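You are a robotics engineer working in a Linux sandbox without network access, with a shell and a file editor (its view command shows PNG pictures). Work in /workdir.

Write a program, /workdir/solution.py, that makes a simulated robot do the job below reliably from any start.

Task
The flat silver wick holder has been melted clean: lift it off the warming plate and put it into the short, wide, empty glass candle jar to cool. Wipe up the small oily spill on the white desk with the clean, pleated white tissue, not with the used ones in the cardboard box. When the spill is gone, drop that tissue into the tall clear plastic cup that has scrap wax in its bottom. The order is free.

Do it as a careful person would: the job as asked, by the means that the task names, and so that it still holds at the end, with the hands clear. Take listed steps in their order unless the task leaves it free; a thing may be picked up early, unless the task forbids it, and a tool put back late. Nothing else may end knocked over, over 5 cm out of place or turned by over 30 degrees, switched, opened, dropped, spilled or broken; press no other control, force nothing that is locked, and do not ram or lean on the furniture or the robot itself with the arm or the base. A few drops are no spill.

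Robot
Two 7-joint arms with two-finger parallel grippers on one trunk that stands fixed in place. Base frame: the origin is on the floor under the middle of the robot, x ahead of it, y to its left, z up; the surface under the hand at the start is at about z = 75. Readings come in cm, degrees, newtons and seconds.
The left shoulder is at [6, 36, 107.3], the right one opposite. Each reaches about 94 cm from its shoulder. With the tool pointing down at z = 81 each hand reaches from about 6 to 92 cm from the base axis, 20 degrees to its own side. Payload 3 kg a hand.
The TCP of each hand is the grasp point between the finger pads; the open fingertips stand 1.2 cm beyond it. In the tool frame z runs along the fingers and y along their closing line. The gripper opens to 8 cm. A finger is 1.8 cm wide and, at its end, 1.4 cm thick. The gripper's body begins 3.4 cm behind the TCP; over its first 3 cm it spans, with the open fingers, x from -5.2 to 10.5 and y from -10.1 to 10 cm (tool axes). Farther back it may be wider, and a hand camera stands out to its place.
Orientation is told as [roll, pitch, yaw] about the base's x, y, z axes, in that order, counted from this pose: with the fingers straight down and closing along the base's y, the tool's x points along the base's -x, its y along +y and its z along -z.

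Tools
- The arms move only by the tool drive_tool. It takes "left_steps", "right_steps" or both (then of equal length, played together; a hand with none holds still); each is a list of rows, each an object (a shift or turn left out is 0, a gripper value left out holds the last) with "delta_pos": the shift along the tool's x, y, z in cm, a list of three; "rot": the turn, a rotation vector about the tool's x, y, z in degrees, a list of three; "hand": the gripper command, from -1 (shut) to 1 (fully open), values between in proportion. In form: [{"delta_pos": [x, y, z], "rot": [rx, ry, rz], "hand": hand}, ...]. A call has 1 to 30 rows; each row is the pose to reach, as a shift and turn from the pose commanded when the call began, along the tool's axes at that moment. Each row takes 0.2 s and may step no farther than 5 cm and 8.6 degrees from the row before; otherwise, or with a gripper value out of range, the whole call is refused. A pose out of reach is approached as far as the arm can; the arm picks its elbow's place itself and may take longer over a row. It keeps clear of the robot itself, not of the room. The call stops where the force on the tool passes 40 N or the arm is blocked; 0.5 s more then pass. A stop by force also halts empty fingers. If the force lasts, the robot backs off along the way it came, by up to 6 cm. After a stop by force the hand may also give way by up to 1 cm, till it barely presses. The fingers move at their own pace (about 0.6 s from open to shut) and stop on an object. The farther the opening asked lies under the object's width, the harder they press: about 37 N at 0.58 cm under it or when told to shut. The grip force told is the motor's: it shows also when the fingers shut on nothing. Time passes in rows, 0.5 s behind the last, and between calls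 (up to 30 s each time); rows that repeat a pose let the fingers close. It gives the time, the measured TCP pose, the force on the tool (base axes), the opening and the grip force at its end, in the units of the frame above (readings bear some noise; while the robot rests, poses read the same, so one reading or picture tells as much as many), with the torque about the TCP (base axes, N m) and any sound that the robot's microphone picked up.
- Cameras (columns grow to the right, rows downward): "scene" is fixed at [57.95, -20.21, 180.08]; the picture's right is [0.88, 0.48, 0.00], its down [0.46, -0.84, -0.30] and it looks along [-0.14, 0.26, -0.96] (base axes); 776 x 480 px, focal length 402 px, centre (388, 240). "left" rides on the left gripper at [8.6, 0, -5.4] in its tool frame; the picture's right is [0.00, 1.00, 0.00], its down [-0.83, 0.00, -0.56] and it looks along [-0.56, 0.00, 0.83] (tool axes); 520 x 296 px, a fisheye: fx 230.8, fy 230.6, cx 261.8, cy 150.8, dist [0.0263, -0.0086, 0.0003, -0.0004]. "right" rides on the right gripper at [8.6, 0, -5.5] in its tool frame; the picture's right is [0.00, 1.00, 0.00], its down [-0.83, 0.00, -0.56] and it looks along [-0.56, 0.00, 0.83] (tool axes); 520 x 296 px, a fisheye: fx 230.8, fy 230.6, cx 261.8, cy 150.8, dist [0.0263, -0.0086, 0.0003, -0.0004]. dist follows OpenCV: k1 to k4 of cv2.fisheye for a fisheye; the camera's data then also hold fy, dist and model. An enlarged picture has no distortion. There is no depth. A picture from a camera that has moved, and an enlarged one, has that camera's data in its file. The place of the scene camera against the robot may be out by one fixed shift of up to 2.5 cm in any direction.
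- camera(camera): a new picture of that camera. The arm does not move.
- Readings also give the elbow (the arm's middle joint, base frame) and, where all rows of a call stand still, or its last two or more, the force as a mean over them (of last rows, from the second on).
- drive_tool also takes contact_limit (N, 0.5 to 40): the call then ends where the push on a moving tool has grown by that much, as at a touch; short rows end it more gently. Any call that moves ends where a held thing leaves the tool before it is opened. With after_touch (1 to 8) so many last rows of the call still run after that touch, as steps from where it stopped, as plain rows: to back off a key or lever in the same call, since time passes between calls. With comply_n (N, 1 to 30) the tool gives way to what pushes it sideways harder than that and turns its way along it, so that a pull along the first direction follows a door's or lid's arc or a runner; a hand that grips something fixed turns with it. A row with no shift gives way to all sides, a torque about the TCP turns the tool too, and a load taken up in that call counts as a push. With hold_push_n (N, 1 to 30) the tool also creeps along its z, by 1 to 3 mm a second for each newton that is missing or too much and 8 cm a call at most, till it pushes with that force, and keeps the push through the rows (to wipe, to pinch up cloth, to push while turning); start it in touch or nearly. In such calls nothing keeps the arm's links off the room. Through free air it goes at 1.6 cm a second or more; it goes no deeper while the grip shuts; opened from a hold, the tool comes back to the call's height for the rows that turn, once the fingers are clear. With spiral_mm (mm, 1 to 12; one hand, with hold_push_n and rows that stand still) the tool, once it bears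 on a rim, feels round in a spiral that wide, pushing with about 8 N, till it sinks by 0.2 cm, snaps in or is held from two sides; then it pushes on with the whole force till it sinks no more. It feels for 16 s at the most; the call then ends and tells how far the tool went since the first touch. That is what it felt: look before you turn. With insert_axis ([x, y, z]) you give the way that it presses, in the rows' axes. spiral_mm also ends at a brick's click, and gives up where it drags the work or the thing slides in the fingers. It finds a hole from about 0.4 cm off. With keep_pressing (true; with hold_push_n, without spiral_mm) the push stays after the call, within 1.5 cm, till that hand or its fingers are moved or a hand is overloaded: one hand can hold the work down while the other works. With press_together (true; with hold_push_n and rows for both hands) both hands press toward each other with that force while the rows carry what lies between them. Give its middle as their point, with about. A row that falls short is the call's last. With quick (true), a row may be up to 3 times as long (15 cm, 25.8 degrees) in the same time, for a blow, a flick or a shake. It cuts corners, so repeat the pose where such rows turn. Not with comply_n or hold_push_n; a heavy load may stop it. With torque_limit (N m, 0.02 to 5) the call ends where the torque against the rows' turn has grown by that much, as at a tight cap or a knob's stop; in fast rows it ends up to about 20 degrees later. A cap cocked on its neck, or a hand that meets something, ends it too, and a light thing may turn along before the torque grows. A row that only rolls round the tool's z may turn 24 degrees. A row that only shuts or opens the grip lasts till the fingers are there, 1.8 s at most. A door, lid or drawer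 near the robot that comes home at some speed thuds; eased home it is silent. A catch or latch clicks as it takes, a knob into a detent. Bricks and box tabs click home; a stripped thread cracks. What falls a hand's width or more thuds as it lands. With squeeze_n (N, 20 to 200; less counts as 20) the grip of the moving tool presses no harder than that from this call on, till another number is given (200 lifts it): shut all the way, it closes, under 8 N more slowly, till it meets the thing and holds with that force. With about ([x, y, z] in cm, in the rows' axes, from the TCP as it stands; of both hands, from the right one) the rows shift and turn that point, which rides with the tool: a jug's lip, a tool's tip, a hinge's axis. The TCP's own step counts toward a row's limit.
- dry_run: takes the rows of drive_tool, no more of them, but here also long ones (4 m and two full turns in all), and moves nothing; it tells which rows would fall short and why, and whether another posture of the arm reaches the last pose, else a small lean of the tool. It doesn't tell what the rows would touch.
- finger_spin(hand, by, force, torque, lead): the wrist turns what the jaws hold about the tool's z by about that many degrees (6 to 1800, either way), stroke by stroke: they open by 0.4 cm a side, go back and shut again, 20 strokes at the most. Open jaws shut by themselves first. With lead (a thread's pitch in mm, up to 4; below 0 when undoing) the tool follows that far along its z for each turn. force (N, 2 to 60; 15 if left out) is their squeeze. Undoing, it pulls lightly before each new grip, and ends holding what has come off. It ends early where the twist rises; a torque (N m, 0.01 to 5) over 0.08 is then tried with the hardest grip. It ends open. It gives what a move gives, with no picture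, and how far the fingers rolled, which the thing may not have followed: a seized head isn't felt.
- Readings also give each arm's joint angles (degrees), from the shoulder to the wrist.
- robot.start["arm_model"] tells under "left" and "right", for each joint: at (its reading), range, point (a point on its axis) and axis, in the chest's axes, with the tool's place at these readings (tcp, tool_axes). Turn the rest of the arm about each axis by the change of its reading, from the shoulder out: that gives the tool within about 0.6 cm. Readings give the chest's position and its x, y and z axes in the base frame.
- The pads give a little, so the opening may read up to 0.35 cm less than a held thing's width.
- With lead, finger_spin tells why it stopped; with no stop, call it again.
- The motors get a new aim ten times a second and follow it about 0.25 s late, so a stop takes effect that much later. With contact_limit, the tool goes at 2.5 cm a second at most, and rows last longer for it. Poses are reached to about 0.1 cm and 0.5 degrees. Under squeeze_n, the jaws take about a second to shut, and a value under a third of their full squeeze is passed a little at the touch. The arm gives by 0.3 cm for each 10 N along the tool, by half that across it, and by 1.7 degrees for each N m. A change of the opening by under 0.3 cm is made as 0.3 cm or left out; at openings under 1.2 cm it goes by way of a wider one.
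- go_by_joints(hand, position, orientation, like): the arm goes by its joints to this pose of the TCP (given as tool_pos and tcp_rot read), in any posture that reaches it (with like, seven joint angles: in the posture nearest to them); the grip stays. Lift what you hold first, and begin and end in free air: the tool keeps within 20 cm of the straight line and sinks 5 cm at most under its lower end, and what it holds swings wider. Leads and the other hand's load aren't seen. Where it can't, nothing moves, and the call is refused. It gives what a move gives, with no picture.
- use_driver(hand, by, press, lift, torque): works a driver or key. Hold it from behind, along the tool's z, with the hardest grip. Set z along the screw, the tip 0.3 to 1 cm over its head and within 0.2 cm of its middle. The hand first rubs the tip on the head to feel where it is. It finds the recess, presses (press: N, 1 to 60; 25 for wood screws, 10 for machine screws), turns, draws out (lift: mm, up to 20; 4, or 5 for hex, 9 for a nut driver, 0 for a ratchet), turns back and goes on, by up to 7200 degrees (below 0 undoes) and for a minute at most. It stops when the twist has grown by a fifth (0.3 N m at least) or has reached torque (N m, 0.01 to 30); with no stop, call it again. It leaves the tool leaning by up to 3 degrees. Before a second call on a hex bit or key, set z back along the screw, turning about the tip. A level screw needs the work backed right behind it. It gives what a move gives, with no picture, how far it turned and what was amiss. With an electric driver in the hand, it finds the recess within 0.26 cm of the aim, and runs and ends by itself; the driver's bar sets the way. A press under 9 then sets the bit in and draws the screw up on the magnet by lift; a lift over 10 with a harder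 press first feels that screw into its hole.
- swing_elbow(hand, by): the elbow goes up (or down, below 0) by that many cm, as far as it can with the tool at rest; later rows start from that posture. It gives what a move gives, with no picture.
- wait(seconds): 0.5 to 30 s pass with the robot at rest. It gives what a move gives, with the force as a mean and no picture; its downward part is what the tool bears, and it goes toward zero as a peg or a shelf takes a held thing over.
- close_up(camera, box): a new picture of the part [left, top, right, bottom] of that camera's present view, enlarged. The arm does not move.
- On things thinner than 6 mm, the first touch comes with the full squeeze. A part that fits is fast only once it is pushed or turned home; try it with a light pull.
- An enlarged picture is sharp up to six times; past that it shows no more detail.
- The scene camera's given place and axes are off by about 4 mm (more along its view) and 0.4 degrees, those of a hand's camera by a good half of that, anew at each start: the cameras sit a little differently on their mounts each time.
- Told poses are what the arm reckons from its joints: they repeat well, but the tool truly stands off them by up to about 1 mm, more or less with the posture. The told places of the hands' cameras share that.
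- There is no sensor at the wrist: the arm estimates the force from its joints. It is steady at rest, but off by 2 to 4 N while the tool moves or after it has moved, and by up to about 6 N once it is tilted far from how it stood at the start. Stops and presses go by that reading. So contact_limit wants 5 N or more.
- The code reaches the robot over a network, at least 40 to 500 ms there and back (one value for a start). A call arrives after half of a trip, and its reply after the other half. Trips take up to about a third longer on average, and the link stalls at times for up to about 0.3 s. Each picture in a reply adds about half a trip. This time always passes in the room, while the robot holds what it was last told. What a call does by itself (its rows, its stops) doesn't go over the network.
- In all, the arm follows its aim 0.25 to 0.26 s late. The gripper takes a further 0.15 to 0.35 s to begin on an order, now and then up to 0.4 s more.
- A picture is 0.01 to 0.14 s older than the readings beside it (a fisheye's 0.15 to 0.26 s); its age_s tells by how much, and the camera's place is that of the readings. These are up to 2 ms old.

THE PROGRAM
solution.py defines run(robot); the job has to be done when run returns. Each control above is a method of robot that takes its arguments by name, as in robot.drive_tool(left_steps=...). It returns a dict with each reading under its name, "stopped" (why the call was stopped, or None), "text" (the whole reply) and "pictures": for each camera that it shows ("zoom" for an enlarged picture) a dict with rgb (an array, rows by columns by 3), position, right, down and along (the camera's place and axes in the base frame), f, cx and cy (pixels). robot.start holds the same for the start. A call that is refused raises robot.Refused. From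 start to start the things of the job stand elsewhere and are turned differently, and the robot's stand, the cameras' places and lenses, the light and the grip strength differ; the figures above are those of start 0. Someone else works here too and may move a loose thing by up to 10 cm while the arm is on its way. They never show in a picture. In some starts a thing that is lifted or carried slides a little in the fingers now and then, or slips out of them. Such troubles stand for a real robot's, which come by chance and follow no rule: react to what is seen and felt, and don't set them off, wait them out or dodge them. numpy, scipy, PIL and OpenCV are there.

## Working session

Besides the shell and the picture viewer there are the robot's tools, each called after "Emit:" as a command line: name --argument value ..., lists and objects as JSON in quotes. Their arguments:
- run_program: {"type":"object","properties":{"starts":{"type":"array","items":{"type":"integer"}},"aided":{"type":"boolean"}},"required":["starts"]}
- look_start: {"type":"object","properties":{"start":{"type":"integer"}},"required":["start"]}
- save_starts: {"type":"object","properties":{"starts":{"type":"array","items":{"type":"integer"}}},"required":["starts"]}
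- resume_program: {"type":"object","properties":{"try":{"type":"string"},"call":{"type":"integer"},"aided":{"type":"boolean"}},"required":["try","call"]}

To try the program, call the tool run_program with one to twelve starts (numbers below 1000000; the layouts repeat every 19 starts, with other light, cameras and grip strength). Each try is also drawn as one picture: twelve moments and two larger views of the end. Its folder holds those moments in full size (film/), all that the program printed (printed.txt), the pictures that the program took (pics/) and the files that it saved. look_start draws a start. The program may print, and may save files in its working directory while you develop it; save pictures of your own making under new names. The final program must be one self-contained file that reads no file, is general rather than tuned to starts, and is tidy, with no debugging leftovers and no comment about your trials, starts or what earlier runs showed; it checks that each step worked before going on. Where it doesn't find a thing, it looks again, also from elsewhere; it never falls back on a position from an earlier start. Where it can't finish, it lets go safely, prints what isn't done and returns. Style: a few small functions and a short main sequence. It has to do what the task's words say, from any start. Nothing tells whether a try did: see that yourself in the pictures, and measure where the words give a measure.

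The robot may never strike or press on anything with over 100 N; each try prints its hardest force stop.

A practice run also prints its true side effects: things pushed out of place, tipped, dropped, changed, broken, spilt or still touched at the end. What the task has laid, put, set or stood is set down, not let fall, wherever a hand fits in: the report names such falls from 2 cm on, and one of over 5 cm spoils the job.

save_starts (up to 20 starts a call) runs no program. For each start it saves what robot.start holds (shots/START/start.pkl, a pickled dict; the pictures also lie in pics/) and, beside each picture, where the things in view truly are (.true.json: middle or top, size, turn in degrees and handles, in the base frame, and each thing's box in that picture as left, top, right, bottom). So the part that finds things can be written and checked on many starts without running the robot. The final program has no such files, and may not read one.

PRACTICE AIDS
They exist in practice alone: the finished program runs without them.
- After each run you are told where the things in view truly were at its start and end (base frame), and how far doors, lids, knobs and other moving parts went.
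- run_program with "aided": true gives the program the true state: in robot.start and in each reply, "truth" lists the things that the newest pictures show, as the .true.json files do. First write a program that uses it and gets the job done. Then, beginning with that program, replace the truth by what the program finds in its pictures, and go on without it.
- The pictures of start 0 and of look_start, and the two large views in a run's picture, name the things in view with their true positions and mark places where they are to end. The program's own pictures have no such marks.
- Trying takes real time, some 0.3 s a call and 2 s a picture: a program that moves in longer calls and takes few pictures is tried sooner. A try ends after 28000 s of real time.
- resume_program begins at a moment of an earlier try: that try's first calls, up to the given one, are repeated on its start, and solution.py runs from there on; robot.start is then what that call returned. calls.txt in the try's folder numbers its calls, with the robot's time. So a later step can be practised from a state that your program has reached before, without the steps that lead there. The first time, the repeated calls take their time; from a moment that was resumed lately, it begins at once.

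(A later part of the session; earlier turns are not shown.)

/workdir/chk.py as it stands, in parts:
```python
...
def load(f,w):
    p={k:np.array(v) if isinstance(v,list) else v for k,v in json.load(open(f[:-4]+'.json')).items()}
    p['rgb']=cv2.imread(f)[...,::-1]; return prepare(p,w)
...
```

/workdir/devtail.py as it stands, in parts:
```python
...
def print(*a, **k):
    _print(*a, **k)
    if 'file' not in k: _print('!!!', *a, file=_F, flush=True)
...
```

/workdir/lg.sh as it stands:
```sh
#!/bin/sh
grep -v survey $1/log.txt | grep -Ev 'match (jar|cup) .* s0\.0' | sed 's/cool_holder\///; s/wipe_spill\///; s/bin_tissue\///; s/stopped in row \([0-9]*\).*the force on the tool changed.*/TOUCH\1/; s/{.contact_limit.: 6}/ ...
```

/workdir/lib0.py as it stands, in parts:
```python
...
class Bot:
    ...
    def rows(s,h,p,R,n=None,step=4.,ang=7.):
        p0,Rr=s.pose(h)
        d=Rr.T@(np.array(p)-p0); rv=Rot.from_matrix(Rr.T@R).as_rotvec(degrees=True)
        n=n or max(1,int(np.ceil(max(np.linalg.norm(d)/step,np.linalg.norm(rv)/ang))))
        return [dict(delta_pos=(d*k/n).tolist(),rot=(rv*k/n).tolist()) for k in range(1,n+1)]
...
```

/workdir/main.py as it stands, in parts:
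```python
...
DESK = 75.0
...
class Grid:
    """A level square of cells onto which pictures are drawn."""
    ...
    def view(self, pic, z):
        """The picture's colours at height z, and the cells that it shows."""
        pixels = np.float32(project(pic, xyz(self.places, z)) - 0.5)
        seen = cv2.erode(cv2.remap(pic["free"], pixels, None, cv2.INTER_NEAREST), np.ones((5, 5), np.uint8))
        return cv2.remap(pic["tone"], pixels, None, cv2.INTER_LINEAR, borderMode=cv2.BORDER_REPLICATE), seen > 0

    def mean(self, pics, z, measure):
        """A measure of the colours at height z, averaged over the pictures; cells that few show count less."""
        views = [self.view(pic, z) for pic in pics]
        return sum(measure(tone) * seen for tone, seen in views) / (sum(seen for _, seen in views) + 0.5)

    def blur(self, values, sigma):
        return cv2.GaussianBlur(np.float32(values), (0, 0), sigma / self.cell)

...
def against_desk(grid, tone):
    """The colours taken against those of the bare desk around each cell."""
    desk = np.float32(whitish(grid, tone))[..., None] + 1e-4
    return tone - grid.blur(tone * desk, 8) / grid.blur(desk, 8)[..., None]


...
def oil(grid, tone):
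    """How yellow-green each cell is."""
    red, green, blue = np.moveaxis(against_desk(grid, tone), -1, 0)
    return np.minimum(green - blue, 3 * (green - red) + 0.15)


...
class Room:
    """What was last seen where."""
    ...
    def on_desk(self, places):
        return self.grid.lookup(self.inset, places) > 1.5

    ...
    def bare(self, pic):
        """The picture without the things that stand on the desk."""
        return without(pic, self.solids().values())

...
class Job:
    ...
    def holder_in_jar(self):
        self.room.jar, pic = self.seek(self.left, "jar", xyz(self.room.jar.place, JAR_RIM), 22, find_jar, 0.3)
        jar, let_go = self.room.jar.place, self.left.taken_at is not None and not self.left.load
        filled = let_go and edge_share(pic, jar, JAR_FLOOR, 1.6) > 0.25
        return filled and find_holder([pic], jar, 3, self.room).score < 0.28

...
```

Emit:
resume_program --try "035_start2048" --call 143 --aided true

```text
start 2048: the program ran to its end; ended at 368 s after 67 calls; force stops 0; side effects: none; picture: runs/045_start2048/film.png
truly, at the start (base frame, cm): waxy wick holder middle [62.3, 17.9, 86.6], turned 71.0 degrees; empty candle jar middle [41.6, 24.4, 79.4], turned -45.0 degrees; tissue middle [58.9, -12.7, 75.5], its own corners [[51.7, -11.7, 75.0], [57.5, -19.8, 75.2], [66.1, -13.8, 75.4], [60.1, -5.5, 75.0]], 85% lying open; plastic cup middle [78.1, -20.8, 82.5], turned 107.0 degrees; warming plate dial middle [55.2, 17.5, 79.5], turned to 0.0 degrees (shut 0.0, open 210.0); warming plate middle [64.1, 20.1, 80.6], turned -82.0 degrees; warming plate switch middle [66.8, 5.5, 80.6], turned to -0.0 degrees (shut 0.0, open 24.0); front box flap middle [87.1, 3.1, 97.4], turned to 181.1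 degrees (shut 0.0, open 200.0)
truly, at the end (base frame, cm): waxy wick holder middle [41.9, 24.1, 80.3], turned 106.0 degrees; empty candle jar middle [41.8, 24.8, 79.4], turned -46.0 degrees; tissue middle [78.5, -21.2, 79.0], its own corners [[78.3, -20.6, 79.4], [76.7, -23.4, 79.1], [78.3, -19.8, 77.4], [79.5, -21.4, 78.4]], 11% lying open; plastic cup middle [78.0, -20.8, 82.5], turned 106.0 degrees; heat gun switch middle [60.8, 54.0, 80.3], turned to -0.0 degrees (shut 0.0, open 24.0); heat gun cord middle [64.9, 75.1, 94.7]; heat gun middle [60.0, 50.2, 77.4], turned -103.0 degrees
truly, parts that move: warming plate dial turns from 0 (shut) to 210 (open) degrees: 0 at the start, 0 to 0 on the way, 0 at the end; warming plate switch turns from 0 (shut) to 24 (open) degrees: -0 at the start, -0 to -0 on the way, -0 at the end; front box flap turns from 0 (shut) to 200 (open) degrees: 181.1 at the start, 181.1 to 181.1 on the way, 181.1 at the end; right box flap turns from 0 (shut) to 200 (open) degrees: 136.1 at the start, 136.1 to 136.1 on the way, 136.1 at the end; heat gun switch turns from 0 (shut) to 24 (open) degrees: -0 at the start, -0 to -0 on the way, -0 at the end; tare key slides from 0 (shut) to 2 (open) mm: -0 at the start, -0 to -0 on the way, -0 at the end; left box flap turns from 0 (shut) to 200 (open) degrees: 158.1 at the start, 158.1 to 158.1 on the way, 158.1 at the end
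True True
```

```bash
cd /workdir && W=170 ./lg.sh runs/045_start2048 | grep -v dry: | grep -v 'match [jc]' | sed 's/achieve\///' | cut -c1-150 | head -50
```

```text
 match plate (63.6,21.0) a99 s0.60 err 1.0
 match box (86.8,3.4) a3 s0.71 err 0.4
 find_tissue tissue (74.8,3.5) a2 s0.25 z75.0 err 22.0
 find_spill (87.5,29.6) a0 s0.01 z75.0 
 find_tissue tissue (75.3,2.1) a-4 s0.20 z75.0 err 20.5
30 304s tissue_in_cup/seek/look/travel/travel left 9 [44.98, 48.0, 114.89] [ 0 -1 0] w 2.47 0.0 F [1 2 2] q 135 4 71 -21 
31 307s tissue_in_cup/seek/look/travel right 13 [81.37, -26.91, 100.96] [ 0 12 -60] w 0.0 27.4 F [-2 1 1] q 50 14 84 61 
33 picture 8 tissue_in_cup/seek/look
 edge_share 0.6946102 
 tissue_on_rim (76.78897477624085-17.625793327908866j) 
35 311s drop_tissue/pinch_off_rim right 1 [81.37, -26.89, 100.96] [ 0 12 -60] w 5.98 0.1 F [-2 0 1] q 50 14 84 61 
36 314s drop_tissue/pinch_off_rim/travel right 10 [76.8, -17.58, 97.57] [0 0 0] w 5.98 0.1 F [ 0 -1 0] q 76 0 65 14 
37 317s drop_tissue/pinch_off_rim right 12 CL [76.81, -17.65, 91.66] [0 0 0] w 5.98 0.1 F [ 0 -1 1] q 79 0 58 14 
 moved tissue [77.4, -18.3, 87.5] -> [77.1, -18.4, 86.8]
38 319s drop_tissue/pinch_off_rim right 1 [76.82, -17.67, 91.58] [0 0 0] w 0.17 38.9 F [ 0 -1 1] q 79 0 58 14 
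 moved tissue [77.1, -18.4, 86.8] -> [76.8, -17.9, 94.5]
39 321s drop_tissue/pinch_off_rim right 8 [76.8, -17.67, 99.64] [0 0 0] w 0.17 38.8 F [0 0 0] q 75 0 67 14 
 moved tissue [76.8, -17.9, 94.5] -> [77.8, -20.4, 94.5]
41 324s drop_tissue/close_in/travel right 8 [78.02, -20.41, 99.66] [ 0 0 45] w 0.17 39.4 F [ 0 -1 1] q 73 -3 68 -31 
43 picture 9 drop_tissue/close_in
 moved tissue [78.1, -20.6, 94.5] -> [77.8, -20.8, 87.5]
44 330s drop_tissue/close_in right 14 CL [77.71, -20.64, 92.68] [ 0 0 45] w 0.17 38.9 F [0 0 1] q 78 -4 60 -30 
46 picture 10 drop_tissue/close_in
 moved tissue [77.8, -20.8, 87.5] -> [77.7, -21.0, 82.5]
47 334s drop_tissue/close_in right 10 CL [77.81, -20.82, 87.67] [ 0 0 45] w 0.17 39.4 F [ 0 -1 1] q 79 -4 55 -30 
49 picture 11 drop_tissue/close_in
 moved tissue [77.7, -21.0, 82.5] -> [77.8, -20.9, 83.6]
50 338s drop_tissue right 3 [77.7, -20.65, 88.79] [ 0 0 45] w 0.17 39.4 F [ 0 -1 0] q 79 -4 56 -30 
 moved tissue [77.8, -20.9, 83.6] -> [78.5, -21.2, 79.0]
51 339s drop_tissue right 1 [77.71, -20.65, 88.84] [ 0 0 45] w 1.78 0.0 F [ 0 -1 0] q 79 -4 56 -30 
52 344s drop_tissue right 24 [77.78, -20.66, 88.8] [ 0 0 11] w 1.78 0.0 F [0 0 1] q 79 0 56 0 
53 348s drop_tissue right 13 [77.74, -20.78, 88.81] [ 0 0 46] w 1.78 0.1 F [0 0 0] q 78 -5 56 -31 
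54 349s drop_tissue right 2 [77.75, -20.73, 89.67] [ 0 0 45] w 1.78 0.0 F [ 0 -1 0] q 78 -4 57 -30 
55 350s drop_tissue right 1 [77.73, -20.73, 89.67] [ 0 0 45] w 3.58 0.0 F [ 0 -1 0] q 79 -5 56 -30 
56 352s drop_tissue right 4 [77.7, -20.72, 91.7] [ 0 0 45] w 3.58 0.0 F [ 0 -1 0] q 79 -4 58 -30 
57 354s drop_tissue right 1 [77.7, -20.72, 91.69] [ 0 0 45] w 6.96 0.0 F [ 0 -1 0] q 78 -4 59 -30 
58 356s drop_tissue right 8 [77.7, -20.67, 99.65] [ 0 0 45] w 6.96 0.1 F [ 0 -1 0] q 74 -4 67 -30 
59 358s drop_tissue right 1 [77.71, -20.66, 99.68] [ 0 0 45] w 0.0 27.9 F [ 0 -1 0] q 74 -4 67 -30 
63 361s tissue_in_cup/seek/look/travel right 8 [78.07, -13.21, 100.99] [ 0 12 90] w 0.0 28.5 F [0 0 0] q 54 -18 82 -64 
65 picture 12 tissue_in_cup/seek/look
 edge_share 0.796464 
 tissue_on_rim None 
66 364s withdraw/travel left 1 [44.96, 48.01, 115.01] [0 1 0] w 2.47 0.1 F [0 2 1] q 134 3 73 -20 
67 368s withdraw/travel right 16 [45.04, -48.07, 114.9] [0 0 0] w 0.0 28.2 F [0 0 1] q 134 -2 72 -15 
!!! True True
```

```bash
cd /workdir && sed -i 's/return filled and find_holder(\[pic\], jar, 3, self.room).score < 0.28/return filled and find_holder([pic], jar, 3, self.room).score < 0.25/' main.py && awk 'length>120' main.py; python3 -m pyflakes main.py 2>/dev/null; diff main_v5.py main.py | grep -c '^>'; cp main.py solution.py; cp main.py main_v6.py; md5sum solution.py; python3 chk.py '035*'
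```

```text
31
bc61c96301127772f2e5c68b9c4acb04  solution.py
```

View /workdir/viz/m.png

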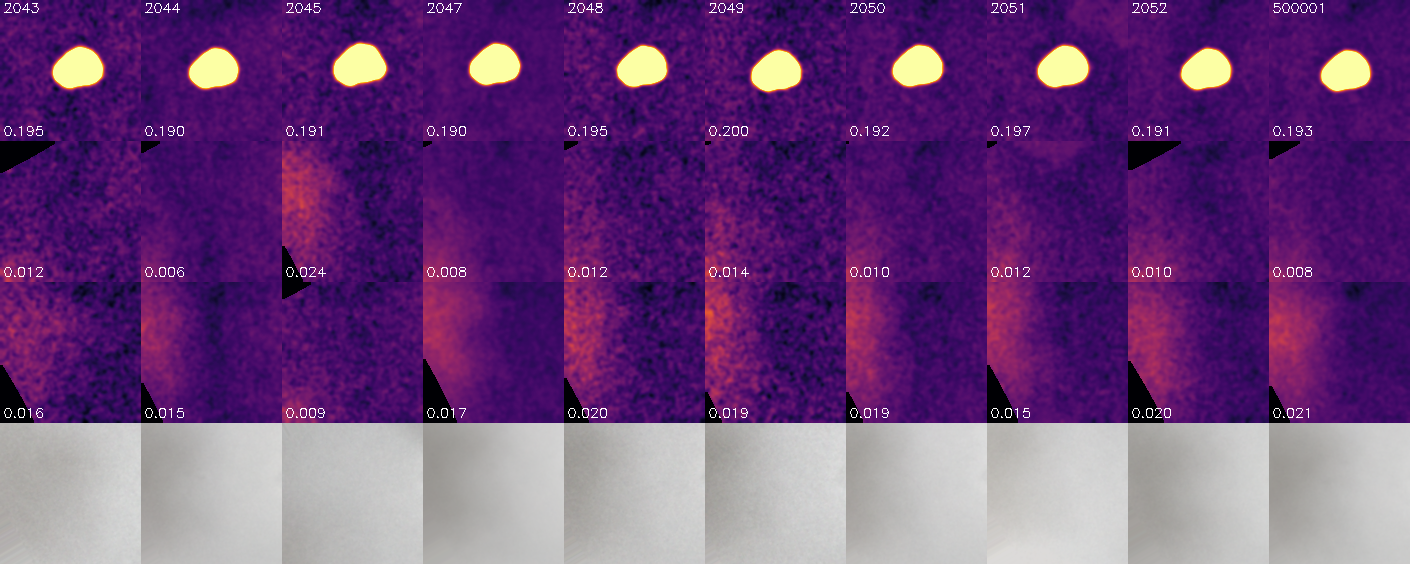

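Emit:
run_program --starts '[2053,2054,2055,2056,2057,2058,2059,2060,2061,2062]' --aided false

```text
start 2053: the program ran to its end; ended at 289 s after 163 calls; force stops 0; side effects: none; picture: runs/046_start2053/film.png
truly, at the start (base frame, cm): waxy wick holder middle [66.0, 19.7, 86.6], turned 90.0 degrees; empty candle jar middle [31.1, 23.9, 79.4], turned -27.0 degrees; tissue middle [58.9, -12.7, 75.5], its own corners [[51.7, -11.7, 75.0], [57.5, -19.8, 75.2], [66.1, -13.8, 75.4], [60.1, -5.5, 75.0]], 85% lying open; plastic cup middle [63.5, -26.1, 82.5], turned -79.0 degrees; warming plate middle [64.1, 20.1, 80.6], turned -82.0 degrees; front box flap middle [87.1, 3.1, 97.4], turned to 181.1 degrees (shut 0.0, open 200.0); warming plate dial middle [55.2, 17.5, 79.5], turned to 0.0 degrees (shut 0.0, open 210.0); warming plate switch middle [66.8, 5.5, 80.6], turned to -0.0 degrees (shut 0.0, open 24.0); used tissue middle [92.8, 2.9, 95.9], its own corners [[90.9, 3.3, 98.5], [91.5, 1.3, 97.9], [96.2, -0.5, 94.3], [92.9, 7.4, 95.4]], 90% lying open; left box flap middle [99.4, 19.0, 98.8], turned to 158.1 degrees (shut 0.0, open 200.0)
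truly, at the end (base frame, cm): waxy wick holder middle [31.0, 23.5, 80.3], turned 75.0 degrees; empty candle jar middle [31.2, 24.1, 79.4], turned -26.0 degrees; tissue middle [64.7, -27.5, 80.5], its own corners [[62.8, -27.3, 77.4], [62.1, -28.6, 83.9], [65.4, -28.3, 84.4], [66.4, -25.4, 80.9]], 12% lying open; plastic cup middle [63.5, -26.1, 82.5], turned -79.0 degrees; heat gun switch middle [60.8, 54.0, 80.3], turned to -0.0 degrees (shut 0.0, open 24.0); heat gun cord middle [64.9, 75.1, 94.7]; heat gun middle [60.0, 50.2, 77.4], turned -103.0 degrees
truly, parts that move: front box flap turns from 0 (shut) to 200 (open) degrees: 181.1 at the start, 181.1 to 181.1 on the way, 181.1 at the end; warming plate dial turns from 0 (shut) to 210 (open) degrees: 0 at the start, 0 to 0 on the way, 0 at the end; warming plate switch turns from 0 (shut) to 24 (open) degrees: -0 at the start, -0 to -0 on the way, -0 at the end; left box flap turns from 0 (shut) to 200 (open) degrees: 158.1 at the start, 158.1 to 158.1 on the way, 158.1 at the end; heat gun switch turns from 0 (shut) to 24 (open) degrees: -0 at the start, -0 to -0 on the way, -0 at the end; right box flap turns from 0 (shut) to 200 (open) degrees: 136.1 at the start, 136.1 to 136.1 on the way, 136.1 at the end; tare key slides from 0 (shut) to 2 (open) mm: -0 at the start, -0 to -0 on the way, -0 at the end

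start 2054: the program ran to its end; ended at 281 s after 146 calls; force stops 0; side effects: none; picture: runs/046_start2054/film.png
truly, at the start (base frame, cm): waxy wick holder middle [55.7, 35.3, 86.6], turned -81.0 degrees; empty candle jar middle [40.8, 39.5, 79.4], turned 175.0 degrees; tissue middle [53.9, -2.7, 75.5], its own corners [[46.7, -1.7, 75.0], [52.5, -9.8, 75.2], [61.1, -3.8, 75.4], [55.1, 4.5, 75.0]], 85% lying open; plastic cup middle [77.5, -8.0, 82.5], turned -84.0 degrees; warming plate dial middle [50.2, 27.5, 79.5], turned to 0.0 degrees (shut 0.0, open 210.0); warming plate middle [59.1, 30.1, 80.6], turned -82.0 degrees; front box flap middle [82.1, 13.1, 97.4], turned to 181.1 degrees (shut 0.0, open 200.0); right box flap middle [95.5, -0.9, 100.2], turned to 136.1 degrees (shut 0.0, open 200.0); warming plate switch middle [61.8, 15.5, 80.6], turned to -0.0 degrees (shut 0.0, open 24.0); used tissue middle [87.8, 12.9, 95.9], its own corners [[85.9, 13.3, 98.5], [86.5, 11.3, 97.9], [91.2, 9.5, 94.3], [87.9, 17.5, 95.4]], 90% lying open; soft wad of shredded paper middle [91.3, 7.9, 89.8]
truly, at the end (base frame, cm): waxy wick holder middle [41.2, 39.2, 80.3], turned -60.0 degrees; empty candle jar middle [40.9, 39.8, 79.4], turned 176.0 degrees; tissue middle [77.5, -7.9, 78.6], its own corners [[75.3, -9.3, 80.3], [75.6, -5.8, 78.9], [79.7, -5.9, 79.5], [77.2, -8.5, 80.2]], 18% lying open; plastic cup middle [77.5, -8.0, 82.5], turned -84.0 degrees; heat gun switch middle [55.9, 64.0, 80.3], turned to -0.0 degrees (shut 0.0, open 24.0); heat gun middle [55.0, 60.2, 77.4], turned -103.0 degrees; warming plate dial middle [50.2, 27.5, 79.5], turned to 0.0 degrees (shut 0.0, open 210.0); warming plate middle [59.1,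 30.1, 80.6], turned -82.0 degrees; fan rotor middle [47.3, -76.1, 82.4], turned to 0.0 degrees (shut 0.0, open 360.0); fan head middle [47.4, -77.1, 82.4], turned to -0.0 degrees (shut 0.0, open 25.0); heat gun cord middle [59.9, 85.1, 94.7]
truly, parts that move: warming plate dial turns from 0 (shut) to 210 (open) degrees: 0 at the start, 0 to 0 on the way, 0 at the end; front box flap turns from 0 (shut) to 200 (open) degrees: 181.1 at the start, 181.1 to 181.1 on the way, 181.1 at the end; right box flap turns from 0 (shut) to 200 (open) degrees: 136.1 at the start, 136.1 to 136.1 on the way, 136.1 at the end; warming plate switch turns from 0 (shut) to 24 (open) degrees: -0 at the start, -0 to -0 on the way, -0 at the end; left box flap turns from 0 (shut) to 200 (open) degrees: 158.1 at the start, 158.1 to 158.1 on the way, 158.1 at the end; back box flap turns from 0 (shut) to 200 (open) degrees: 89 at the start, 89 to 89 on the way, 89 at the end; tare key slides from 0 (shut) to 2 (open) mm: -0 at the start, -0 to -0 on the way, -0 at the end; fan rotor turns from 0 (shut) to 360 (open) degrees: 0 at the start, 0 to 0 on the way, 0 at the end

start 2055: the program ran to its end; ended at 309 s after 144 calls; force stops 0; side effects: none; picture: runs/046_start2055/film.png
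truly, at the start (base frame, cm): waxy wick holder middle [62.0, 26.6, 86.6], turned 4.0 degrees; empty candle jar middle [33.1, 8.0, 79.4], turned -28.0 degrees; tissue middle [58.9, -12.7, 75.5], its own corners [[51.7, -11.7, 75.0], [57.5, -19.8, 75.2], [66.1, -13.8, 75.4], [60.1, -5.5, 75.0]], 85% lying open; plastic cup middle [67.0, -24.5, 82.5], turned 171.0 degrees; front box flap middle [87.1, 3.1, 97.4], turned to 181.1 degrees (shut 0.0, open 200.0); warming plate middle [64.1, 20.1, 80.6], turned -82.0 degrees; warming plate dial middle [55.2, 17.5, 79.5], turned to 0.0 degrees (shut 0.0, open 210.0); warming plate switch middle [66.8, 5.5, 80.6], turned to -0.0 degrees (shut 0.0, open 24.0)
truly, at the end (base frame, cm): waxy wick holder middle [33.5, 7.9, 80.2], turned 2.0 degrees; empty candle jar middle [33.0, 8.0, 79.4], turned -28.0 degrees; tissue middle [66.6, -24.9, 78.8], its own corners [[65.8, -27.3, 79.5], [68.9, -22.9, 81.7], [66.2, -26.3, 79.7], [67.5, -25.8, 77.4]], 17% lying open; plastic cup middle [67.0, -24.5, 82.5], turned 171.0 degrees; heat gun switch middle [60.8, 54.0, 80.3], turned to -0.0 degrees (shut 0.0, open 24.0); heat gun cord middle [64.9, 75.1, 94.7]; heat gun middle [60.0, 50.2, 77.4], turned -103.0 degrees
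truly, parts that move: front box flap turns from 0 (shut) to 200 (open) degrees: 181.1 at the start, 181.1 to 181.1 on the way, 181.1 at the end; warming plate dial turns from 0 (shut) to 210 (open) degrees: 0 at the start, 0 to 0 on the way, 0 at the end; warming plate switch turns from 0 (shut) to 24 (open) degrees: -0 at the start, -0 to -0 on the way, -0 at the end; heat gun switch turns from 0 (shut) to 24 (open) degrees: -0 at the start, -0 to -0 on the way, -0 at the end; left box flap turns from 0 (shut) to 200 (open) degrees: 158.1 at the start, 158.1 to 158.1 on the way, 158.1 at the end; tare key slides from 0 (shut) to 2 (open) mm: -0 at the start, -0 to -0 on the way, -0 at the end; right box flap turns from 0 (shut) to 200 (open) degrees: 136.1 at the start, 136.1 to 136.1 on the way, 136.1 at the end

start 2056: the program ran to its end; ended at 287 s after 157 calls; force stops 0; side effects: none; picture: runs/046_start2056/film.png
truly, at the start (base frame, cm): waxy wick holder middle [62.7, 23.6, 86.6], turned -94.0 degrees; empty candle jar middle [37.1, 27.8, 79.4], turned 10.0 degrees; tissue middle [58.9, -12.7, 75.5], its own corners [[51.7, -11.7, 75.0], [57.5, -19.8, 75.2], [66.1, -13.8, 75.4], [60.1, -5.5, 75.0]], 85% lying open; plastic cup middle [54.1, -26.3, 82.5], turned -22.0 degrees; warming plate dial middle [55.2, 17.5, 79.5], turned to 0.0 degrees (shut 0.0, open 210.0); warming plate middle [64.1, 20.1, 80.6], turned -82.0 degrees; warming plate switch middle [66.8, 5.6, 80.6], turned to -0.0 degrees (shut 0.0, open 24.0); front box flap middle [87.1, 3.1, 97.4], turned to 181.1 degrees (shut 0.0, open 200.0)
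truly, at the end (base frame, cm): waxy wick holder middle [36.9, 27.3, 80.3], turned -93.0 degrees; empty candle jar middle [36.8, 28.0, 79.4], turned 9.0 degrees; tissue middle [54.0, -26.7, 78.5], its own corners [[51.5, -25.6, 78.7], [51.7, -27.9, 78.4], [54.7, -27.3, 82.2], [54.4, -26.2, 77.4]], 15% lying open; plastic cup middle [54.1, -26.3, 82.5], turned -22.0 degrees; heat gun switch middle [60.8, 54.1, 80.3], turned to -0.0 degrees (shut 0.0, open 24.0); heat gun cord middle [64.8, 75.1, 94.7]; heat gun middle [60.0, 50.2, 77.4], turned -103.0 degrees
truly, parts that move: warming plate dial turns from 0 (shut) to 210 (open) degrees: 0 at the start, 0 to 0 on the way, 0 at the end; warming plate switch turns from 0 (shut) to 24 (open) degrees: -0 at the start, -0 to -0 on the way, -0 at the end; front box flap turns from 0 (shut) to 200 (open) degrees: 181.1 at the start, 181.1 to 181.1 on the way, 181.1 at the end; heat gun switch turns from 0 (shut) to 24 (open) degrees: -0 at the start, -0 to -0 on the way, -0 at the end; left box flap turns from 0 (shut) to 200 (open) degrees: 158.1 at the start, 158.1 to 158.1 on the way, 158.1 at the end; right box flap turns from 0 (shut) to 200 (open) degrees: 136.1 at the start, 136.1 to 136.1 on the way, 136.1 at the end; tare key slides from 0 (shut) to 2 (open) mm: -0 at the start, -0 to -0 on the way, -0 at the end

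start 2057: the program ran to its end; ended at 261 s after 161 calls; force stops 0; side effects: none; picture: runs/046_start2057/film.png
truly, at the start (base frame, cm): waxy wick holder middle [62.7, 17.0, 86.6], turned -113.0 degrees; empty candle jar middle [34.2, 19.8, 79.4], turned 24.0 degrees; tissue middle [58.9, -12.7, 75.5], its own corners [[51.7, -11.7, 75.0], [57.5, -19.8, 75.2], [66.1, -13.8, 75.4], [60.1, -5.5, 75.0]], 85% lying open; plastic cup middle [80.8, -22.1, 82.5], turned 146.0 degrees; warming plate dial middle [55.2, 17.5, 79.5], turned to 0.0 degrees (shut 0.0, open 210.0); warming plate middle [64.1, 20.1, 80.6], turned -82.0 degrees; warming plate switch middle [66.8, 5.5, 80.6], turned to -0.0 degrees (shut 0.0, open 24.0)
truly, at the end (base frame, cm): waxy wick holder middle [34.3, 19.2, 80.3], turned -116.0 degrees; empty candle jar middle [34.6, 19.8, 79.4], turned 25.0 degrees; tissue middle [82.0, -20.1, 84.3], its own corners [[79.1, -19.2, 84.2], [83.4, -20.5, 80.8], [84.2, -22.6, 86.5], [81.3, -18.7, 86.4]], 9% lying open; plastic cup middle [80.8, -22.1, 82.5], turned 146.0 degrees; heat gun switch middle [60.8, 54.0, 80.3], turned to -0.0 degrees (shut 0.0, open 24.0); heat gun cord middle [64.9, 75.1, 94.7]; heat gun middle [60.0, 50.2, 77.4], turned -103.0 degrees
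truly, parts that move: warming plate dial turns from 0 (shut) to 210 (open) degrees: 0 at the start, 0 to 0 on the way, 0 at the end; warming plate switch turns from 0 (shut) to 24 (open) degrees: -0 at the start, -0 to -0 on the way, -0 at the end; front box flap turns from 0 (shut) to 200 (open) degrees: 181.1 at the start, 181.1 to 181.1 on the way, 181.1 at the end; heat gun switch turns from 0 (shut) to 24 (open) degrees: -0 at the start, -0 to -0 on the way, -0 at the end; left box flap turns from 0 (shut) to 200 (open) degrees: 158.1 at the start, 158.1 to 158.1 on the way, 158.1 at the end; right box flap turns from 0 (shut) to 200 (open) degrees: 136.1 at the start, 136.1 to 136.1 on the way, 136.1 at the end; tare key slides from 0 (shut) to 2 (open) mm: -0 at the start, -0 to -0 on the way, -0 at the end
Looking again: the tissue is no longer where it was

start 2058: the program ran to its end; ended at 276 s after 147 calls; force stops 0; side effects: none; picture: runs/046_start2058/film.png
truly, at the start (base frame, cm): waxy wick holder middle [68.5, 22.3, 86.6], turned -16.0 degrees; empty candle jar middle [50.3, -1.7, 79.4], turned 36.0 degrees; tissue middle [63.9, -12.7, 75.5], its own corners [[56.7, -11.7, 75.0], [62.5, -19.8, 75.2], [71.1, -13.8, 75.4], [65.1, -5.5, 75.0]], 85% lying open; plastic cup middle [72.6, -28.7, 82.5], turned -44.0 degrees; warming plate middle [69.1, 20.1, 80.6], turned -82.0 degrees; warming plate dial middle [60.2, 17.5, 79.5], turned to 0.0 degrees (shut 0.0, open 210.0); front box flap middle [92.1, 3.1, 97.4], turned to 181.1 degrees (shut 0.0, open 200.0)
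truly, at the end (base frame, cm): waxy wick holder middle [50.7, -1.3, 80.3], turned -15.0 degrees; empty candle jar middle [50.1, -1.2, 79.4], turned 36.0 degrees; tissue middle [73.1, -29.2, 78.4], its own corners [[70.9, -29.2, 77.5], [72.2, -30.5, 79.7], [73.5, -29.4, 79.9], [74.7, -30.4, 78.9]], 12% lying open; plastic cup middle [72.6, -28.7, 82.5], turned -44.0 degrees; heat gun switch middle [65.8, 54.1, 80.3], turned to -0.0 degrees (shut 0.0, open 24.0); heat gun cord middle [69.8, 75.1, 94.7]; heat gun middle [65.0, 50.2, 77.4], turned -103.0 degrees
truly, parts that move: warming plate dial turns from 0 (shut) to 210 (open) degrees: 0 at the start, 0 to 0 on the way, 0 at the end; front box flap turns from 0 (shut) to 200 (open) degrees: 181.1 at the start, 181.1 to 181.1 on the way, 181.1 at the end; warming plate switch turns from 0 (shut) to 24 (open) degrees: -0 at the start, -0 to -0 on the way, -0 at the end; heat gun switch turns from 0 (shut) to 24 (open) degrees: -0 at the start, -0 to -0 on the way, -0 at the end; left box flap turns from 0 (shut) to 200 (open) degrees: 158.1 at the start, 158.1 to 158.1 on the way, 158.1 at the end; tare key slides from 0 (shut) to 2 (open) mm: -0 at the start, -0 to -0 on the way, -0 at the end; right box flap turns from 0 (shut) to 200 (open) degrees: 136.1 at the start, 136.1 to 136.1 on the way, 136.1 at the end

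start 2059: the program ran to its end; ended at 308 s after 170 calls; force stops 0; side effects: none; picture: runs/046_start2059/film.png
truly, at the start (base frame, cm): waxy wick holder middle [65.6, 16.1, 86.6], turned 27.0 degrees; empty candle jar middle [33.1, 5.0, 79.4], turned 178.0 degrees; tissue middle [58.9, -12.7, 75.5], its own corners [[51.7, -11.7, 75.0], [57.5, -19.8, 75.2], [66.1, -13.8, 75.4], [60.1, -5.5, 75.0]], 85% lying open; plastic cup middle [74.6, -7.8, 82.5], turned -120.0 degrees; warming plate middle [64.1, 20.1, 80.6], turned -82.0 degrees; warming plate dial middle [55.2, 17.5, 79.5], turned to 0.0 degrees (shut 0.0, open 210.0)
truly, at the end (base frame, cm): waxy wick holder middle [32.7, 5.0, 80.3], turned 28.0 degrees; empty candle jar middle [33.2, 5.2, 79.4], turned 178.0 degrees; tissue middle [73.8, -6.8, 79.0], its own corners [[74.2, -4.7, 81.4], [72.9, -9.3, 79.5], [73.8, -8.8, 77.7], [74.3, -4.9, 80.7]], 12% lying open; plastic cup middle [74.6, -7.8, 82.5], turned -120.0 degrees; heat gun switch middle [60.8, 54.1, 80.3], turned to -0.0 degrees (shut 0.0, open 24.0); heat gun cord middle [64.8, 75.1, 94.7]; heat gun middle [60.0, 50.2, 77.4], turned -103.0 degrees
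truly, parts that move: warming plate dial turns from 0 (shut) to 210 (open) degrees: 0 at the start, 0 to 0 on the way, 0 at the end; warming plate switch turns from 0 (shut) to 24 (open) degrees: -0 at the start, -0 to -0 on the way, -0 at the end; front box flap turns from 0 (shut) to 200 (open) degrees: 181.1 at the start, 181.1 to 181.1 on the way, 181.1 at the end; heat gun switch turns from 0 (shut) to 24 (open) degrees: -0 at the start, -0 to -0 on the way, -0 at the end; left box flap turns from 0 (shut) to 200 (open) degrees: 158.1 at the start, 158.1 to 158.1 on the way, 158.1 at the end; tare key slides from 0 (shut) to 2 (open) mm: -0 at the start, -0 to -0 on the way, -0 at the end; right box flap turns from 0 (shut) to 200 (open) degrees: 136.1 at the start, 136.1 to 136.1 on the way, 136.1 at the end
Looking again: the holder is not in the fingers

start 2060: the program ran to its end; ended at 257 s after 145 calls; force stops 0; side effects: none; picture: runs/046_start2060/film.png
truly, at the start (base frame, cm): waxy wick holder middle [65.4, 22.2, 86.6], turned -9.0 degrees; empty candle jar middle [45.8, 6.6, 79.4], turned 113.0 degrees; tissue middle [58.9, -7.7, 75.5], its own corners [[51.7, -6.7, 75.0], [57.5, -14.8, 75.2], [66.1, -8.8, 75.4], [60.1, -0.5, 75.0]], 85% lying open; plastic cup middle [65.5, -22.5, 82.5], turned 140.0 degrees; front box flap middle [87.1, 8.1, 97.4], turned to 181.1 degrees (shut 0.0, open 200.0); warming plate dial middle [55.2, 22.5, 79.5], turned to 0.0 degrees (shut 0.0, open 210.0); warming plate middle [64.1, 25.1, 80.6], turned -82.0 degrees; warming plate switch middle [66.8, 10.5, 80.6], turned to -0.0 degrees (shut 0.0, open 24.0)
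truly, at the end (base frame, cm): waxy wick holder middle [46.0, 6.1, 80.3], turned -17.0 degrees; empty candle jar middle [45.4, 6.3, 79.4], turned 114.0 degrees; tissue middle [65.4, -22.0, 78.6], its own corners [[67.3, -20.2, 79.4], [63.8, -20.2, 78.0], [67.8, -20.7, 78.4], [66.7, -21.3, 78.6]], 16% lying open; plastic cup middle [65.5, -22.5, 82.5], turned 140.0 degrees; heat gun switch middle [60.8, 59.0, 80.3], turned to -0.0 degrees (shut 0.0, open 24.0); heat gun middle [60.0, 55.2, 77.4], turned -103.0 degrees; heat gun cord middle [64.9, 80.1, 94.7]; warming plate dial middle [55.2, 22.5, 79.5], turned to 0.0 degrees (shut 0.0, open 210.0)
truly, parts that move: front box flap turns from 0 (shut) to 200 (open) degrees: 181.1 at the start, 181.1 to 181.1 on the way, 181.1 at the end; warming plate dial turns from 0 (shut) to 210 (open) degrees: 0 at the start, 0 to 0 on the way, 0 at the end; warming plate switch turns from 0 (shut) to 24 (open) degrees: -0 at the start, -0 to -0 on the way, -0 at the end; left box flap turns from 0 (shut) to 200 (open) degrees: 158.1 at the start, 158.1 to 158.1 on the way, 158.1 at the end; tare key slides from 0 (shut) to 2 (open) mm: -0 at the start, -0 to -0 on the way, -0 at the end; right box flap turns from 0 (shut) to 200 (open) degrees: 136.1 at the start, 136.1 to 136.1 on the way, 136.1 at the end; heat gun switch turns from 0 (shut) to 24 (open) degrees: -0 at the start, -0 to -0 on the way, -0 at the end

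start 2061: the program ran to its end; ended at 282 s after 159 calls; force stops 0; side effects: none; picture: runs/046_start2061/film.png
truly, at the start (base frame, cm): waxy wick holder middle [68.1, 22.5, 86.6], turned 49.0 degrees; empty candle jar middle [48.7, 34.0, 79.4], turned -36.0 degrees; tissue middle [63.9, -12.7, 75.5], its own corners [[56.7, -11.7, 75.0], [62.5, -19.8, 75.2], [71.1, -13.8, 75.4], [65.1, -5.5, 75.0]], 85% lying open; plastic cup middle [77.6, -19.4, 82.5], turned 48.0 degrees; warming plate dial middle [60.2, 17.5, 79.5], turned to 0.0 degrees (shut 0.0, open 210.0); warming plate middle [69.1, 20.1, 80.6], turned -82.0 degrees
truly, at the end (base frame, cm): waxy wick holder middle [48.9, 33.5, 80.3], turned 92.0 degrees; empty candle jar middle [49.0, 34.2, 79.4], turned -35.0 degrees; tissue middle [77.3, -20.6, 80.5], its own corners [[75.0, -17.8, 80.0], [76.7, -22.0, 83.5], [80.7, -20.5, 84.1], [75.9, -20.9, 77.4]], 14% lying open; plastic cup middle [77.6, -19.4, 82.5], turned 49.0 degrees; heat gun switch middle [65.8, 54.0, 80.3], turned to -0.0 degrees (shut 0.0, open 24.0); heat gun cord middle [69.9, 75.1, 94.7]; heat gun middle [65.0, 50.2, 77.4], turned -103.0 degrees
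truly, parts that move: warming plate dial turns from 0 (shut) to 210 (open) degrees: 0 at the start, 0 to 0 on the way, 0 at the end; warming plate switch turns from 0 (shut) to 24 (open) degrees: -0 at the start, -0 to -0 on the way, -0 at the end; front box flap turns from 0 (shut) to 200 (open) degrees: 181.1 at the start, 181.1 to 181.1 on the way, 181.1 at the end; heat gun switch turns from 0 (shut) to 24 (open) degrees: -0 at the start, -0 to -0 on the way, -0 at the end; left box flap turns from 0 (shut) to 200 (open) degrees: 158.1 at the start, 158.1 to 158.1 on the way, 158.1 at the end; tare key slides from 0 (shut) to 2 (open) mm: -0 at the start, -0 to -0 on the way, -0 at the end; right box flap turns from 0 (shut) to 200 (open) degrees: 136.1 at the start, 136.1 to 136.1 on the way, 136.1 at the end
Looking again: the holder is not in the fingers

start 2062: the program ran to its end; ended at 260 s after 156 calls; force stops 0; side effects: none; picture: runs/046_start2062/film.png
truly, at the start (base frame, cm): waxy wick holder middle [62.3, 28.2, 86.6], turned 162.0 degrees; empty candle jar middle [33.7, 32.2, 79.4], turned -93.0 degrees; tissue middle [58.9, -7.7, 75.5], its own corners [[51.7, -6.7, 75.0], [57.5, -14.8, 75.2], [66.1, -8.8, 75.4], [60.1, -0.5, 75.0]], 85% lying open; plastic cup middle [81.4, -17.6, 82.5], turned -48.0 degrees; warming plate dial middle [55.2, 22.5, 79.5], turned to 0.0 degrees (shut 0.0, open 210.0); warming plate middle [64.1, 25.1, 80.6], turned -82.0 degrees; warming plate switch middle [66.8, 10.5, 80.6], turned to -0.0 degrees (shut 0.0, open 24.0)
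truly, at the end (base frame, cm): waxy wick holder middle [33.8, 32.1, 80.3], turned 103.0 degrees; empty candle jar middle [33.6, 32.5, 79.4], turned -93.0 degrees; tissue middle [80.8, -17.1, 78.5], its own corners [[80.7, -14.6, 80.7], [78.9, -17.7, 77.4], [82.5, -20.2, 77.8], [79.4, -15.6, 77.9]], 16% lying open; plastic cup middle [81.4, -17.6, 82.5], turned -48.0 degrees; heat gun switch middle [60.8, 59.0, 80.3], turned to -0.0 degrees (shut 0.0, open 24.0); heat gun middle [60.0, 55.2, 77.4], turned -103.0 degrees; heat gun cord middle [64.9, 80.1, 94.7]; warming plate dial middle [55.2, 22.5, 79.5], turned to 0.0 degrees (shut 0.0, open 210.0)
truly, parts that move: warming plate dial turns from 0 (shut) to 210 (open) degrees: 0 at the start, 0 to 0 on the way, 0 at the end; warming plate switch turns from 0 (shut) to 24 (open) degrees: -0 at the start, -0 to -0 on the way, -0 at the end; front box flap turns from 0 (shut) to 200 (open) degrees: 181.1 at the start, 181.1 to 181.1 on the way, 181.1 at the end; left box flap turns from 0 (shut) to 200 (open) degrees: 158.1 at the start, 158.1 to 158.1 on the way, 158.1 at the end; tare key slides from 0 (shut) to 2 (open) mm: -0 at the start, -0 to -0 on the way, -0 at the end; right box flap turns from 0 (shut) to 200 (open) degrees: 136.1 at the start, 136.1 to 136.1 on the way, 136.1 at the end; heat gun switch turns from 0 (shut) to 24 (open) degrees: -0 at the start, -0 to -0 on the way, -0 at the end
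```

```bash
cd /workdir; python3 chk.py '046*'; cp viz/m.png viz/spill.png; cat > t46.py <<'E'
import cv2,numpy as np,sys,glob
ims=[]
for d in sorted(glob.glob('runs/'+sys.argv[1])):
    im=cv2.imread(sorted(glob.glob(d+'/film/*.png'))[-1]); im=cv2.resize(im,(512,320),interpolation=cv2.INTER_AREA)[10:290,70:470].copy()
    cv2.putText(im,d.split('start')[1],(5,20),0,.6,(0,0,255),2); ims.append(im)
while len(ims)%4: ims.append(ims[0]*0)
cv2.imwrite('viz/m.png',np.vstack([np.hstack(ims[k:k+4]) for k in range(0,len(ims),4)]))
E
python3 t46.py '046*'
```

```text
(no output)
```

View /workdir/viz/spill.png

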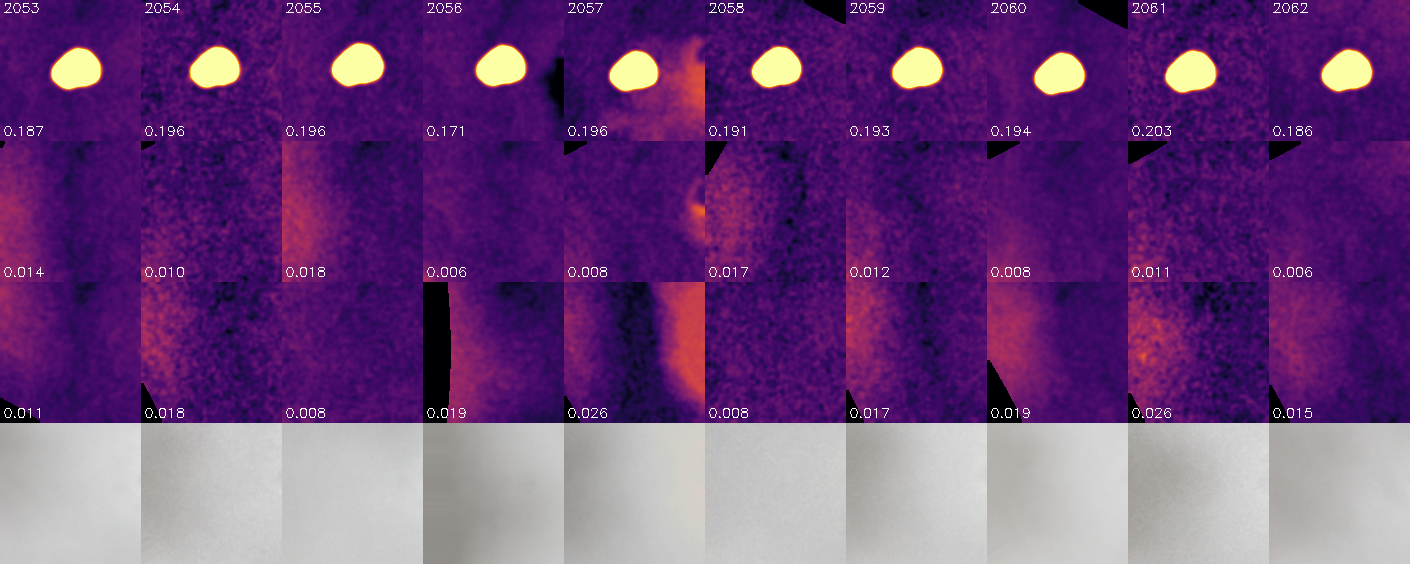

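View /workdir/viz/m.png

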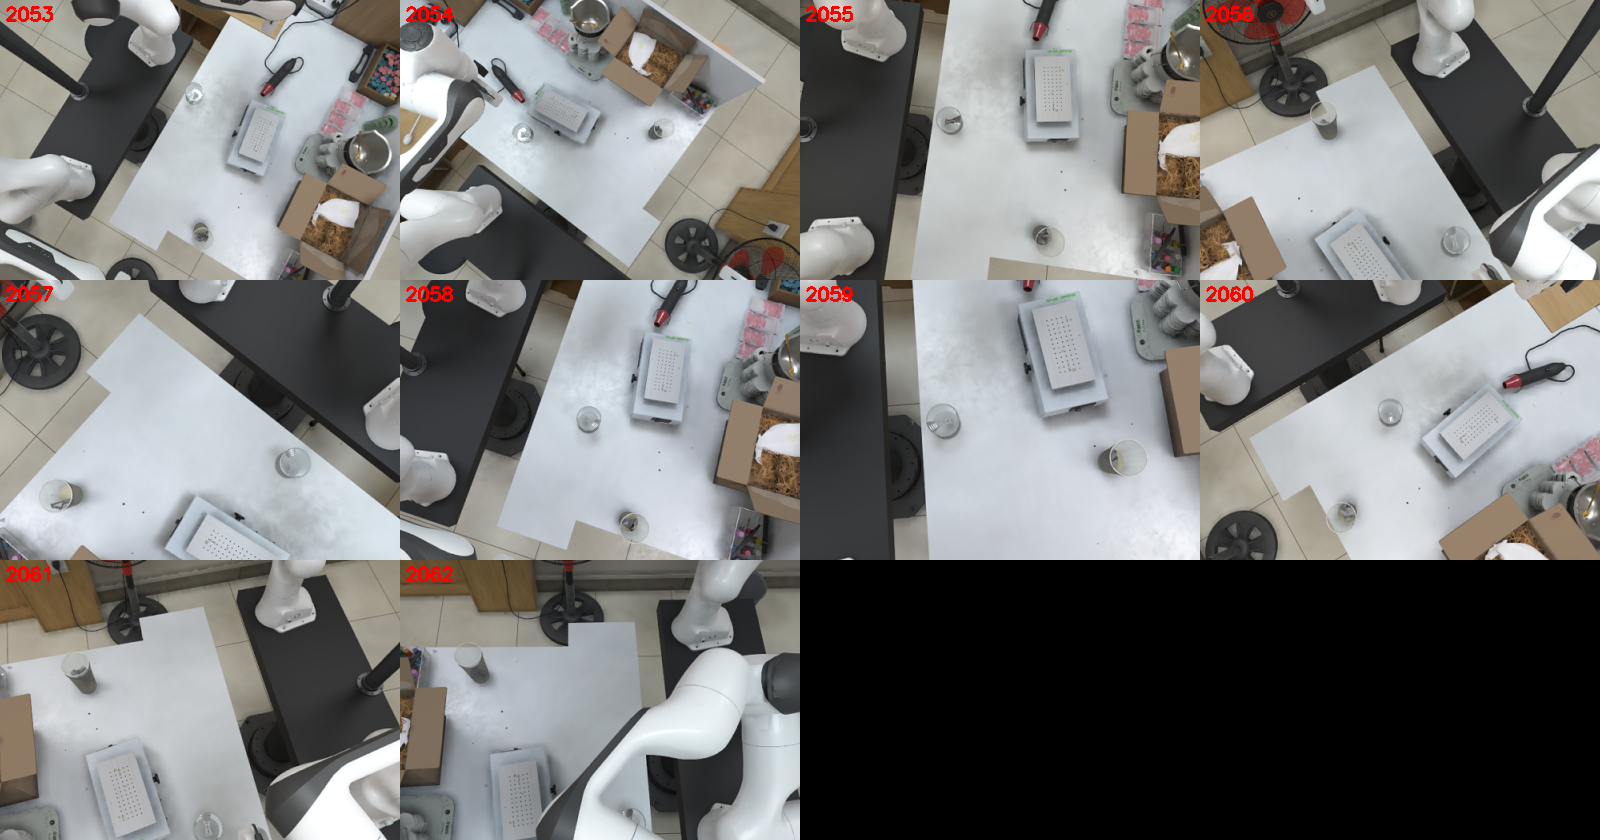

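```bash
cd /workdir && cat > t47.py <<'E'
import glob,pickle,numpy as np,cv2
from multiprocessing import Pool
from main import *
from chk import load
def one(d):
    F=[f for f in sorted(glob.glob(d+'/pics/*.png')) if '/000_' not in f]
    room=Room([load(f,8) for f in F[:8]],None); near=room.spill.place; out=[]
    P=[load(f,.2) for f in F[8:] if 'right' in f]
    P=[p for p in P if abs(complex(*p['position'][:2])-near)<9 and 100<p['position'][2]<110]
    g=Grid(near,10,.1)
    for k,p in enumerate([P[0]]+P[-2:]):
        t,s=g.view(room.bare(p),DESK); s=s&room.on_desk(g.places)
        raw,_=g.view(dict(p,tone=np.float32(p['rgb'])),DESK)
        out.append((d[5:],k,t,s,np.uint8(raw)))
    return out
if __name__=='__main__':
    with Pool(2) as p: R=sum(p.map(one,sorted(glob.glob('runs/03[045]_*')+glob.glob('runs/046_*'))),[])
    pickle.dump(R,open('spills.pkl','wb'))
E
python3 t47.py; cat > t48.py <<'E'
import pickle,numpy as np
from main import *
R=pickle.load(open('spills.pkl','rb')); g=Grid(0,10,.1); D=np.abs(g.places); rows=[]
for d,k,t,s,raw in R:
    a=g.blur(oil(g,t),.15); a-=np.median(a[s]); rel=g.blur(against_desk(g,t),.15)
    if k==0: 
        m=a>.12; rows.append((0,d,rel[m&(D<3)].mean(0).round(2),raw[m&(D<3)].max(-1).max())); continue
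    m=s&(D<9); i=np.where(m,a,-1).argmax()
    rows.append((1,d,round(float(a[s&(D<6)].max()),3),round(float(a.flat[i]),3),raw.reshape(-1,3)[i],rel.reshape(-1,3)[i].round(2)))
O=[r for r in rows if r[0]==0]; print('oil rgb',np.min([r[2] for r in O],0),np.max([r[2] for r in O],0),'rawmax',max(r[3] for r in O))
for r in sorted([r for r in rows if r[0]==1],key=lambda r:-r[3])[:10]: print(*r[1:])
E
python3 t48.py
```

```text
/workdir/t48.py:7: RuntimeWarning: Mean of empty slice.
  m=a>.12; rows.append((0,d,rel[m&(D<3)].mean(0).round(2),raw[m&(D<3)].max(-1).max())); continue
numpy/_core/_methods.py:136: RuntimeWarning: invalid value encountered in divide
  ret = um.true_divide(
Traceback (most recent call last):
  File "/workdir/t48.py", line 7, in <module>
    m=a>.12; rows.append((0,d,rel[m&(D<3)].mean(0).round(2),raw[m&(D<3)].max(-1).max())); continue
                                                            ~~~~~~~~~~~~~~~~~~~~~~~~^^
ValueError: zero-size array to reduction operation maximum which has no identity
```

```bash
cd /workdir && sed -i 's/^    if k==0: $/    if k==0 and not (a[D<3]>.12).any(): print("no oil in first view",d); continue\n    if k==0:/' t48.py && python3 t48.py
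```

```text
no oil in first view 030_start2025
oil rgb [-0.19 -0.18 -0.37] [-0.16 -0.16 -0.34] rawmax 249
046_start2057 0.025 0.033 [250 255 254] [0.09 0.08 0.05]
034_start2038 0.023 0.03 [150 152 146] [-0.12 -0.12 -0.15]
046_start2061 0.03 0.03 [151 163 163] [-0.12 -0.12 -0.15]
035_start2049 0.021 0.029 [155 154 147] [-0.15 -0.15 -0.18]
035_start2048 0.02 0.028 [168 172 167] [-0.12 -0.13 -0.15]
030_start2026 0.018 0.027 [159 162 160] [-0.15 -0.15 -0.18]
034_start2040 0.005 0.026 [249 255 255] [0.09 0.08 0.06]
034_start2040 0.014 0.026 [247 254 254] [0.08 0.08 0.06]
030_start2028 0.017 0.025 [152 151 144] [-0.14 -0.14 -0.16]
035_start2045 0.025 0.025 [149 153 149] [-0.11 -0.11 -0.13]
```

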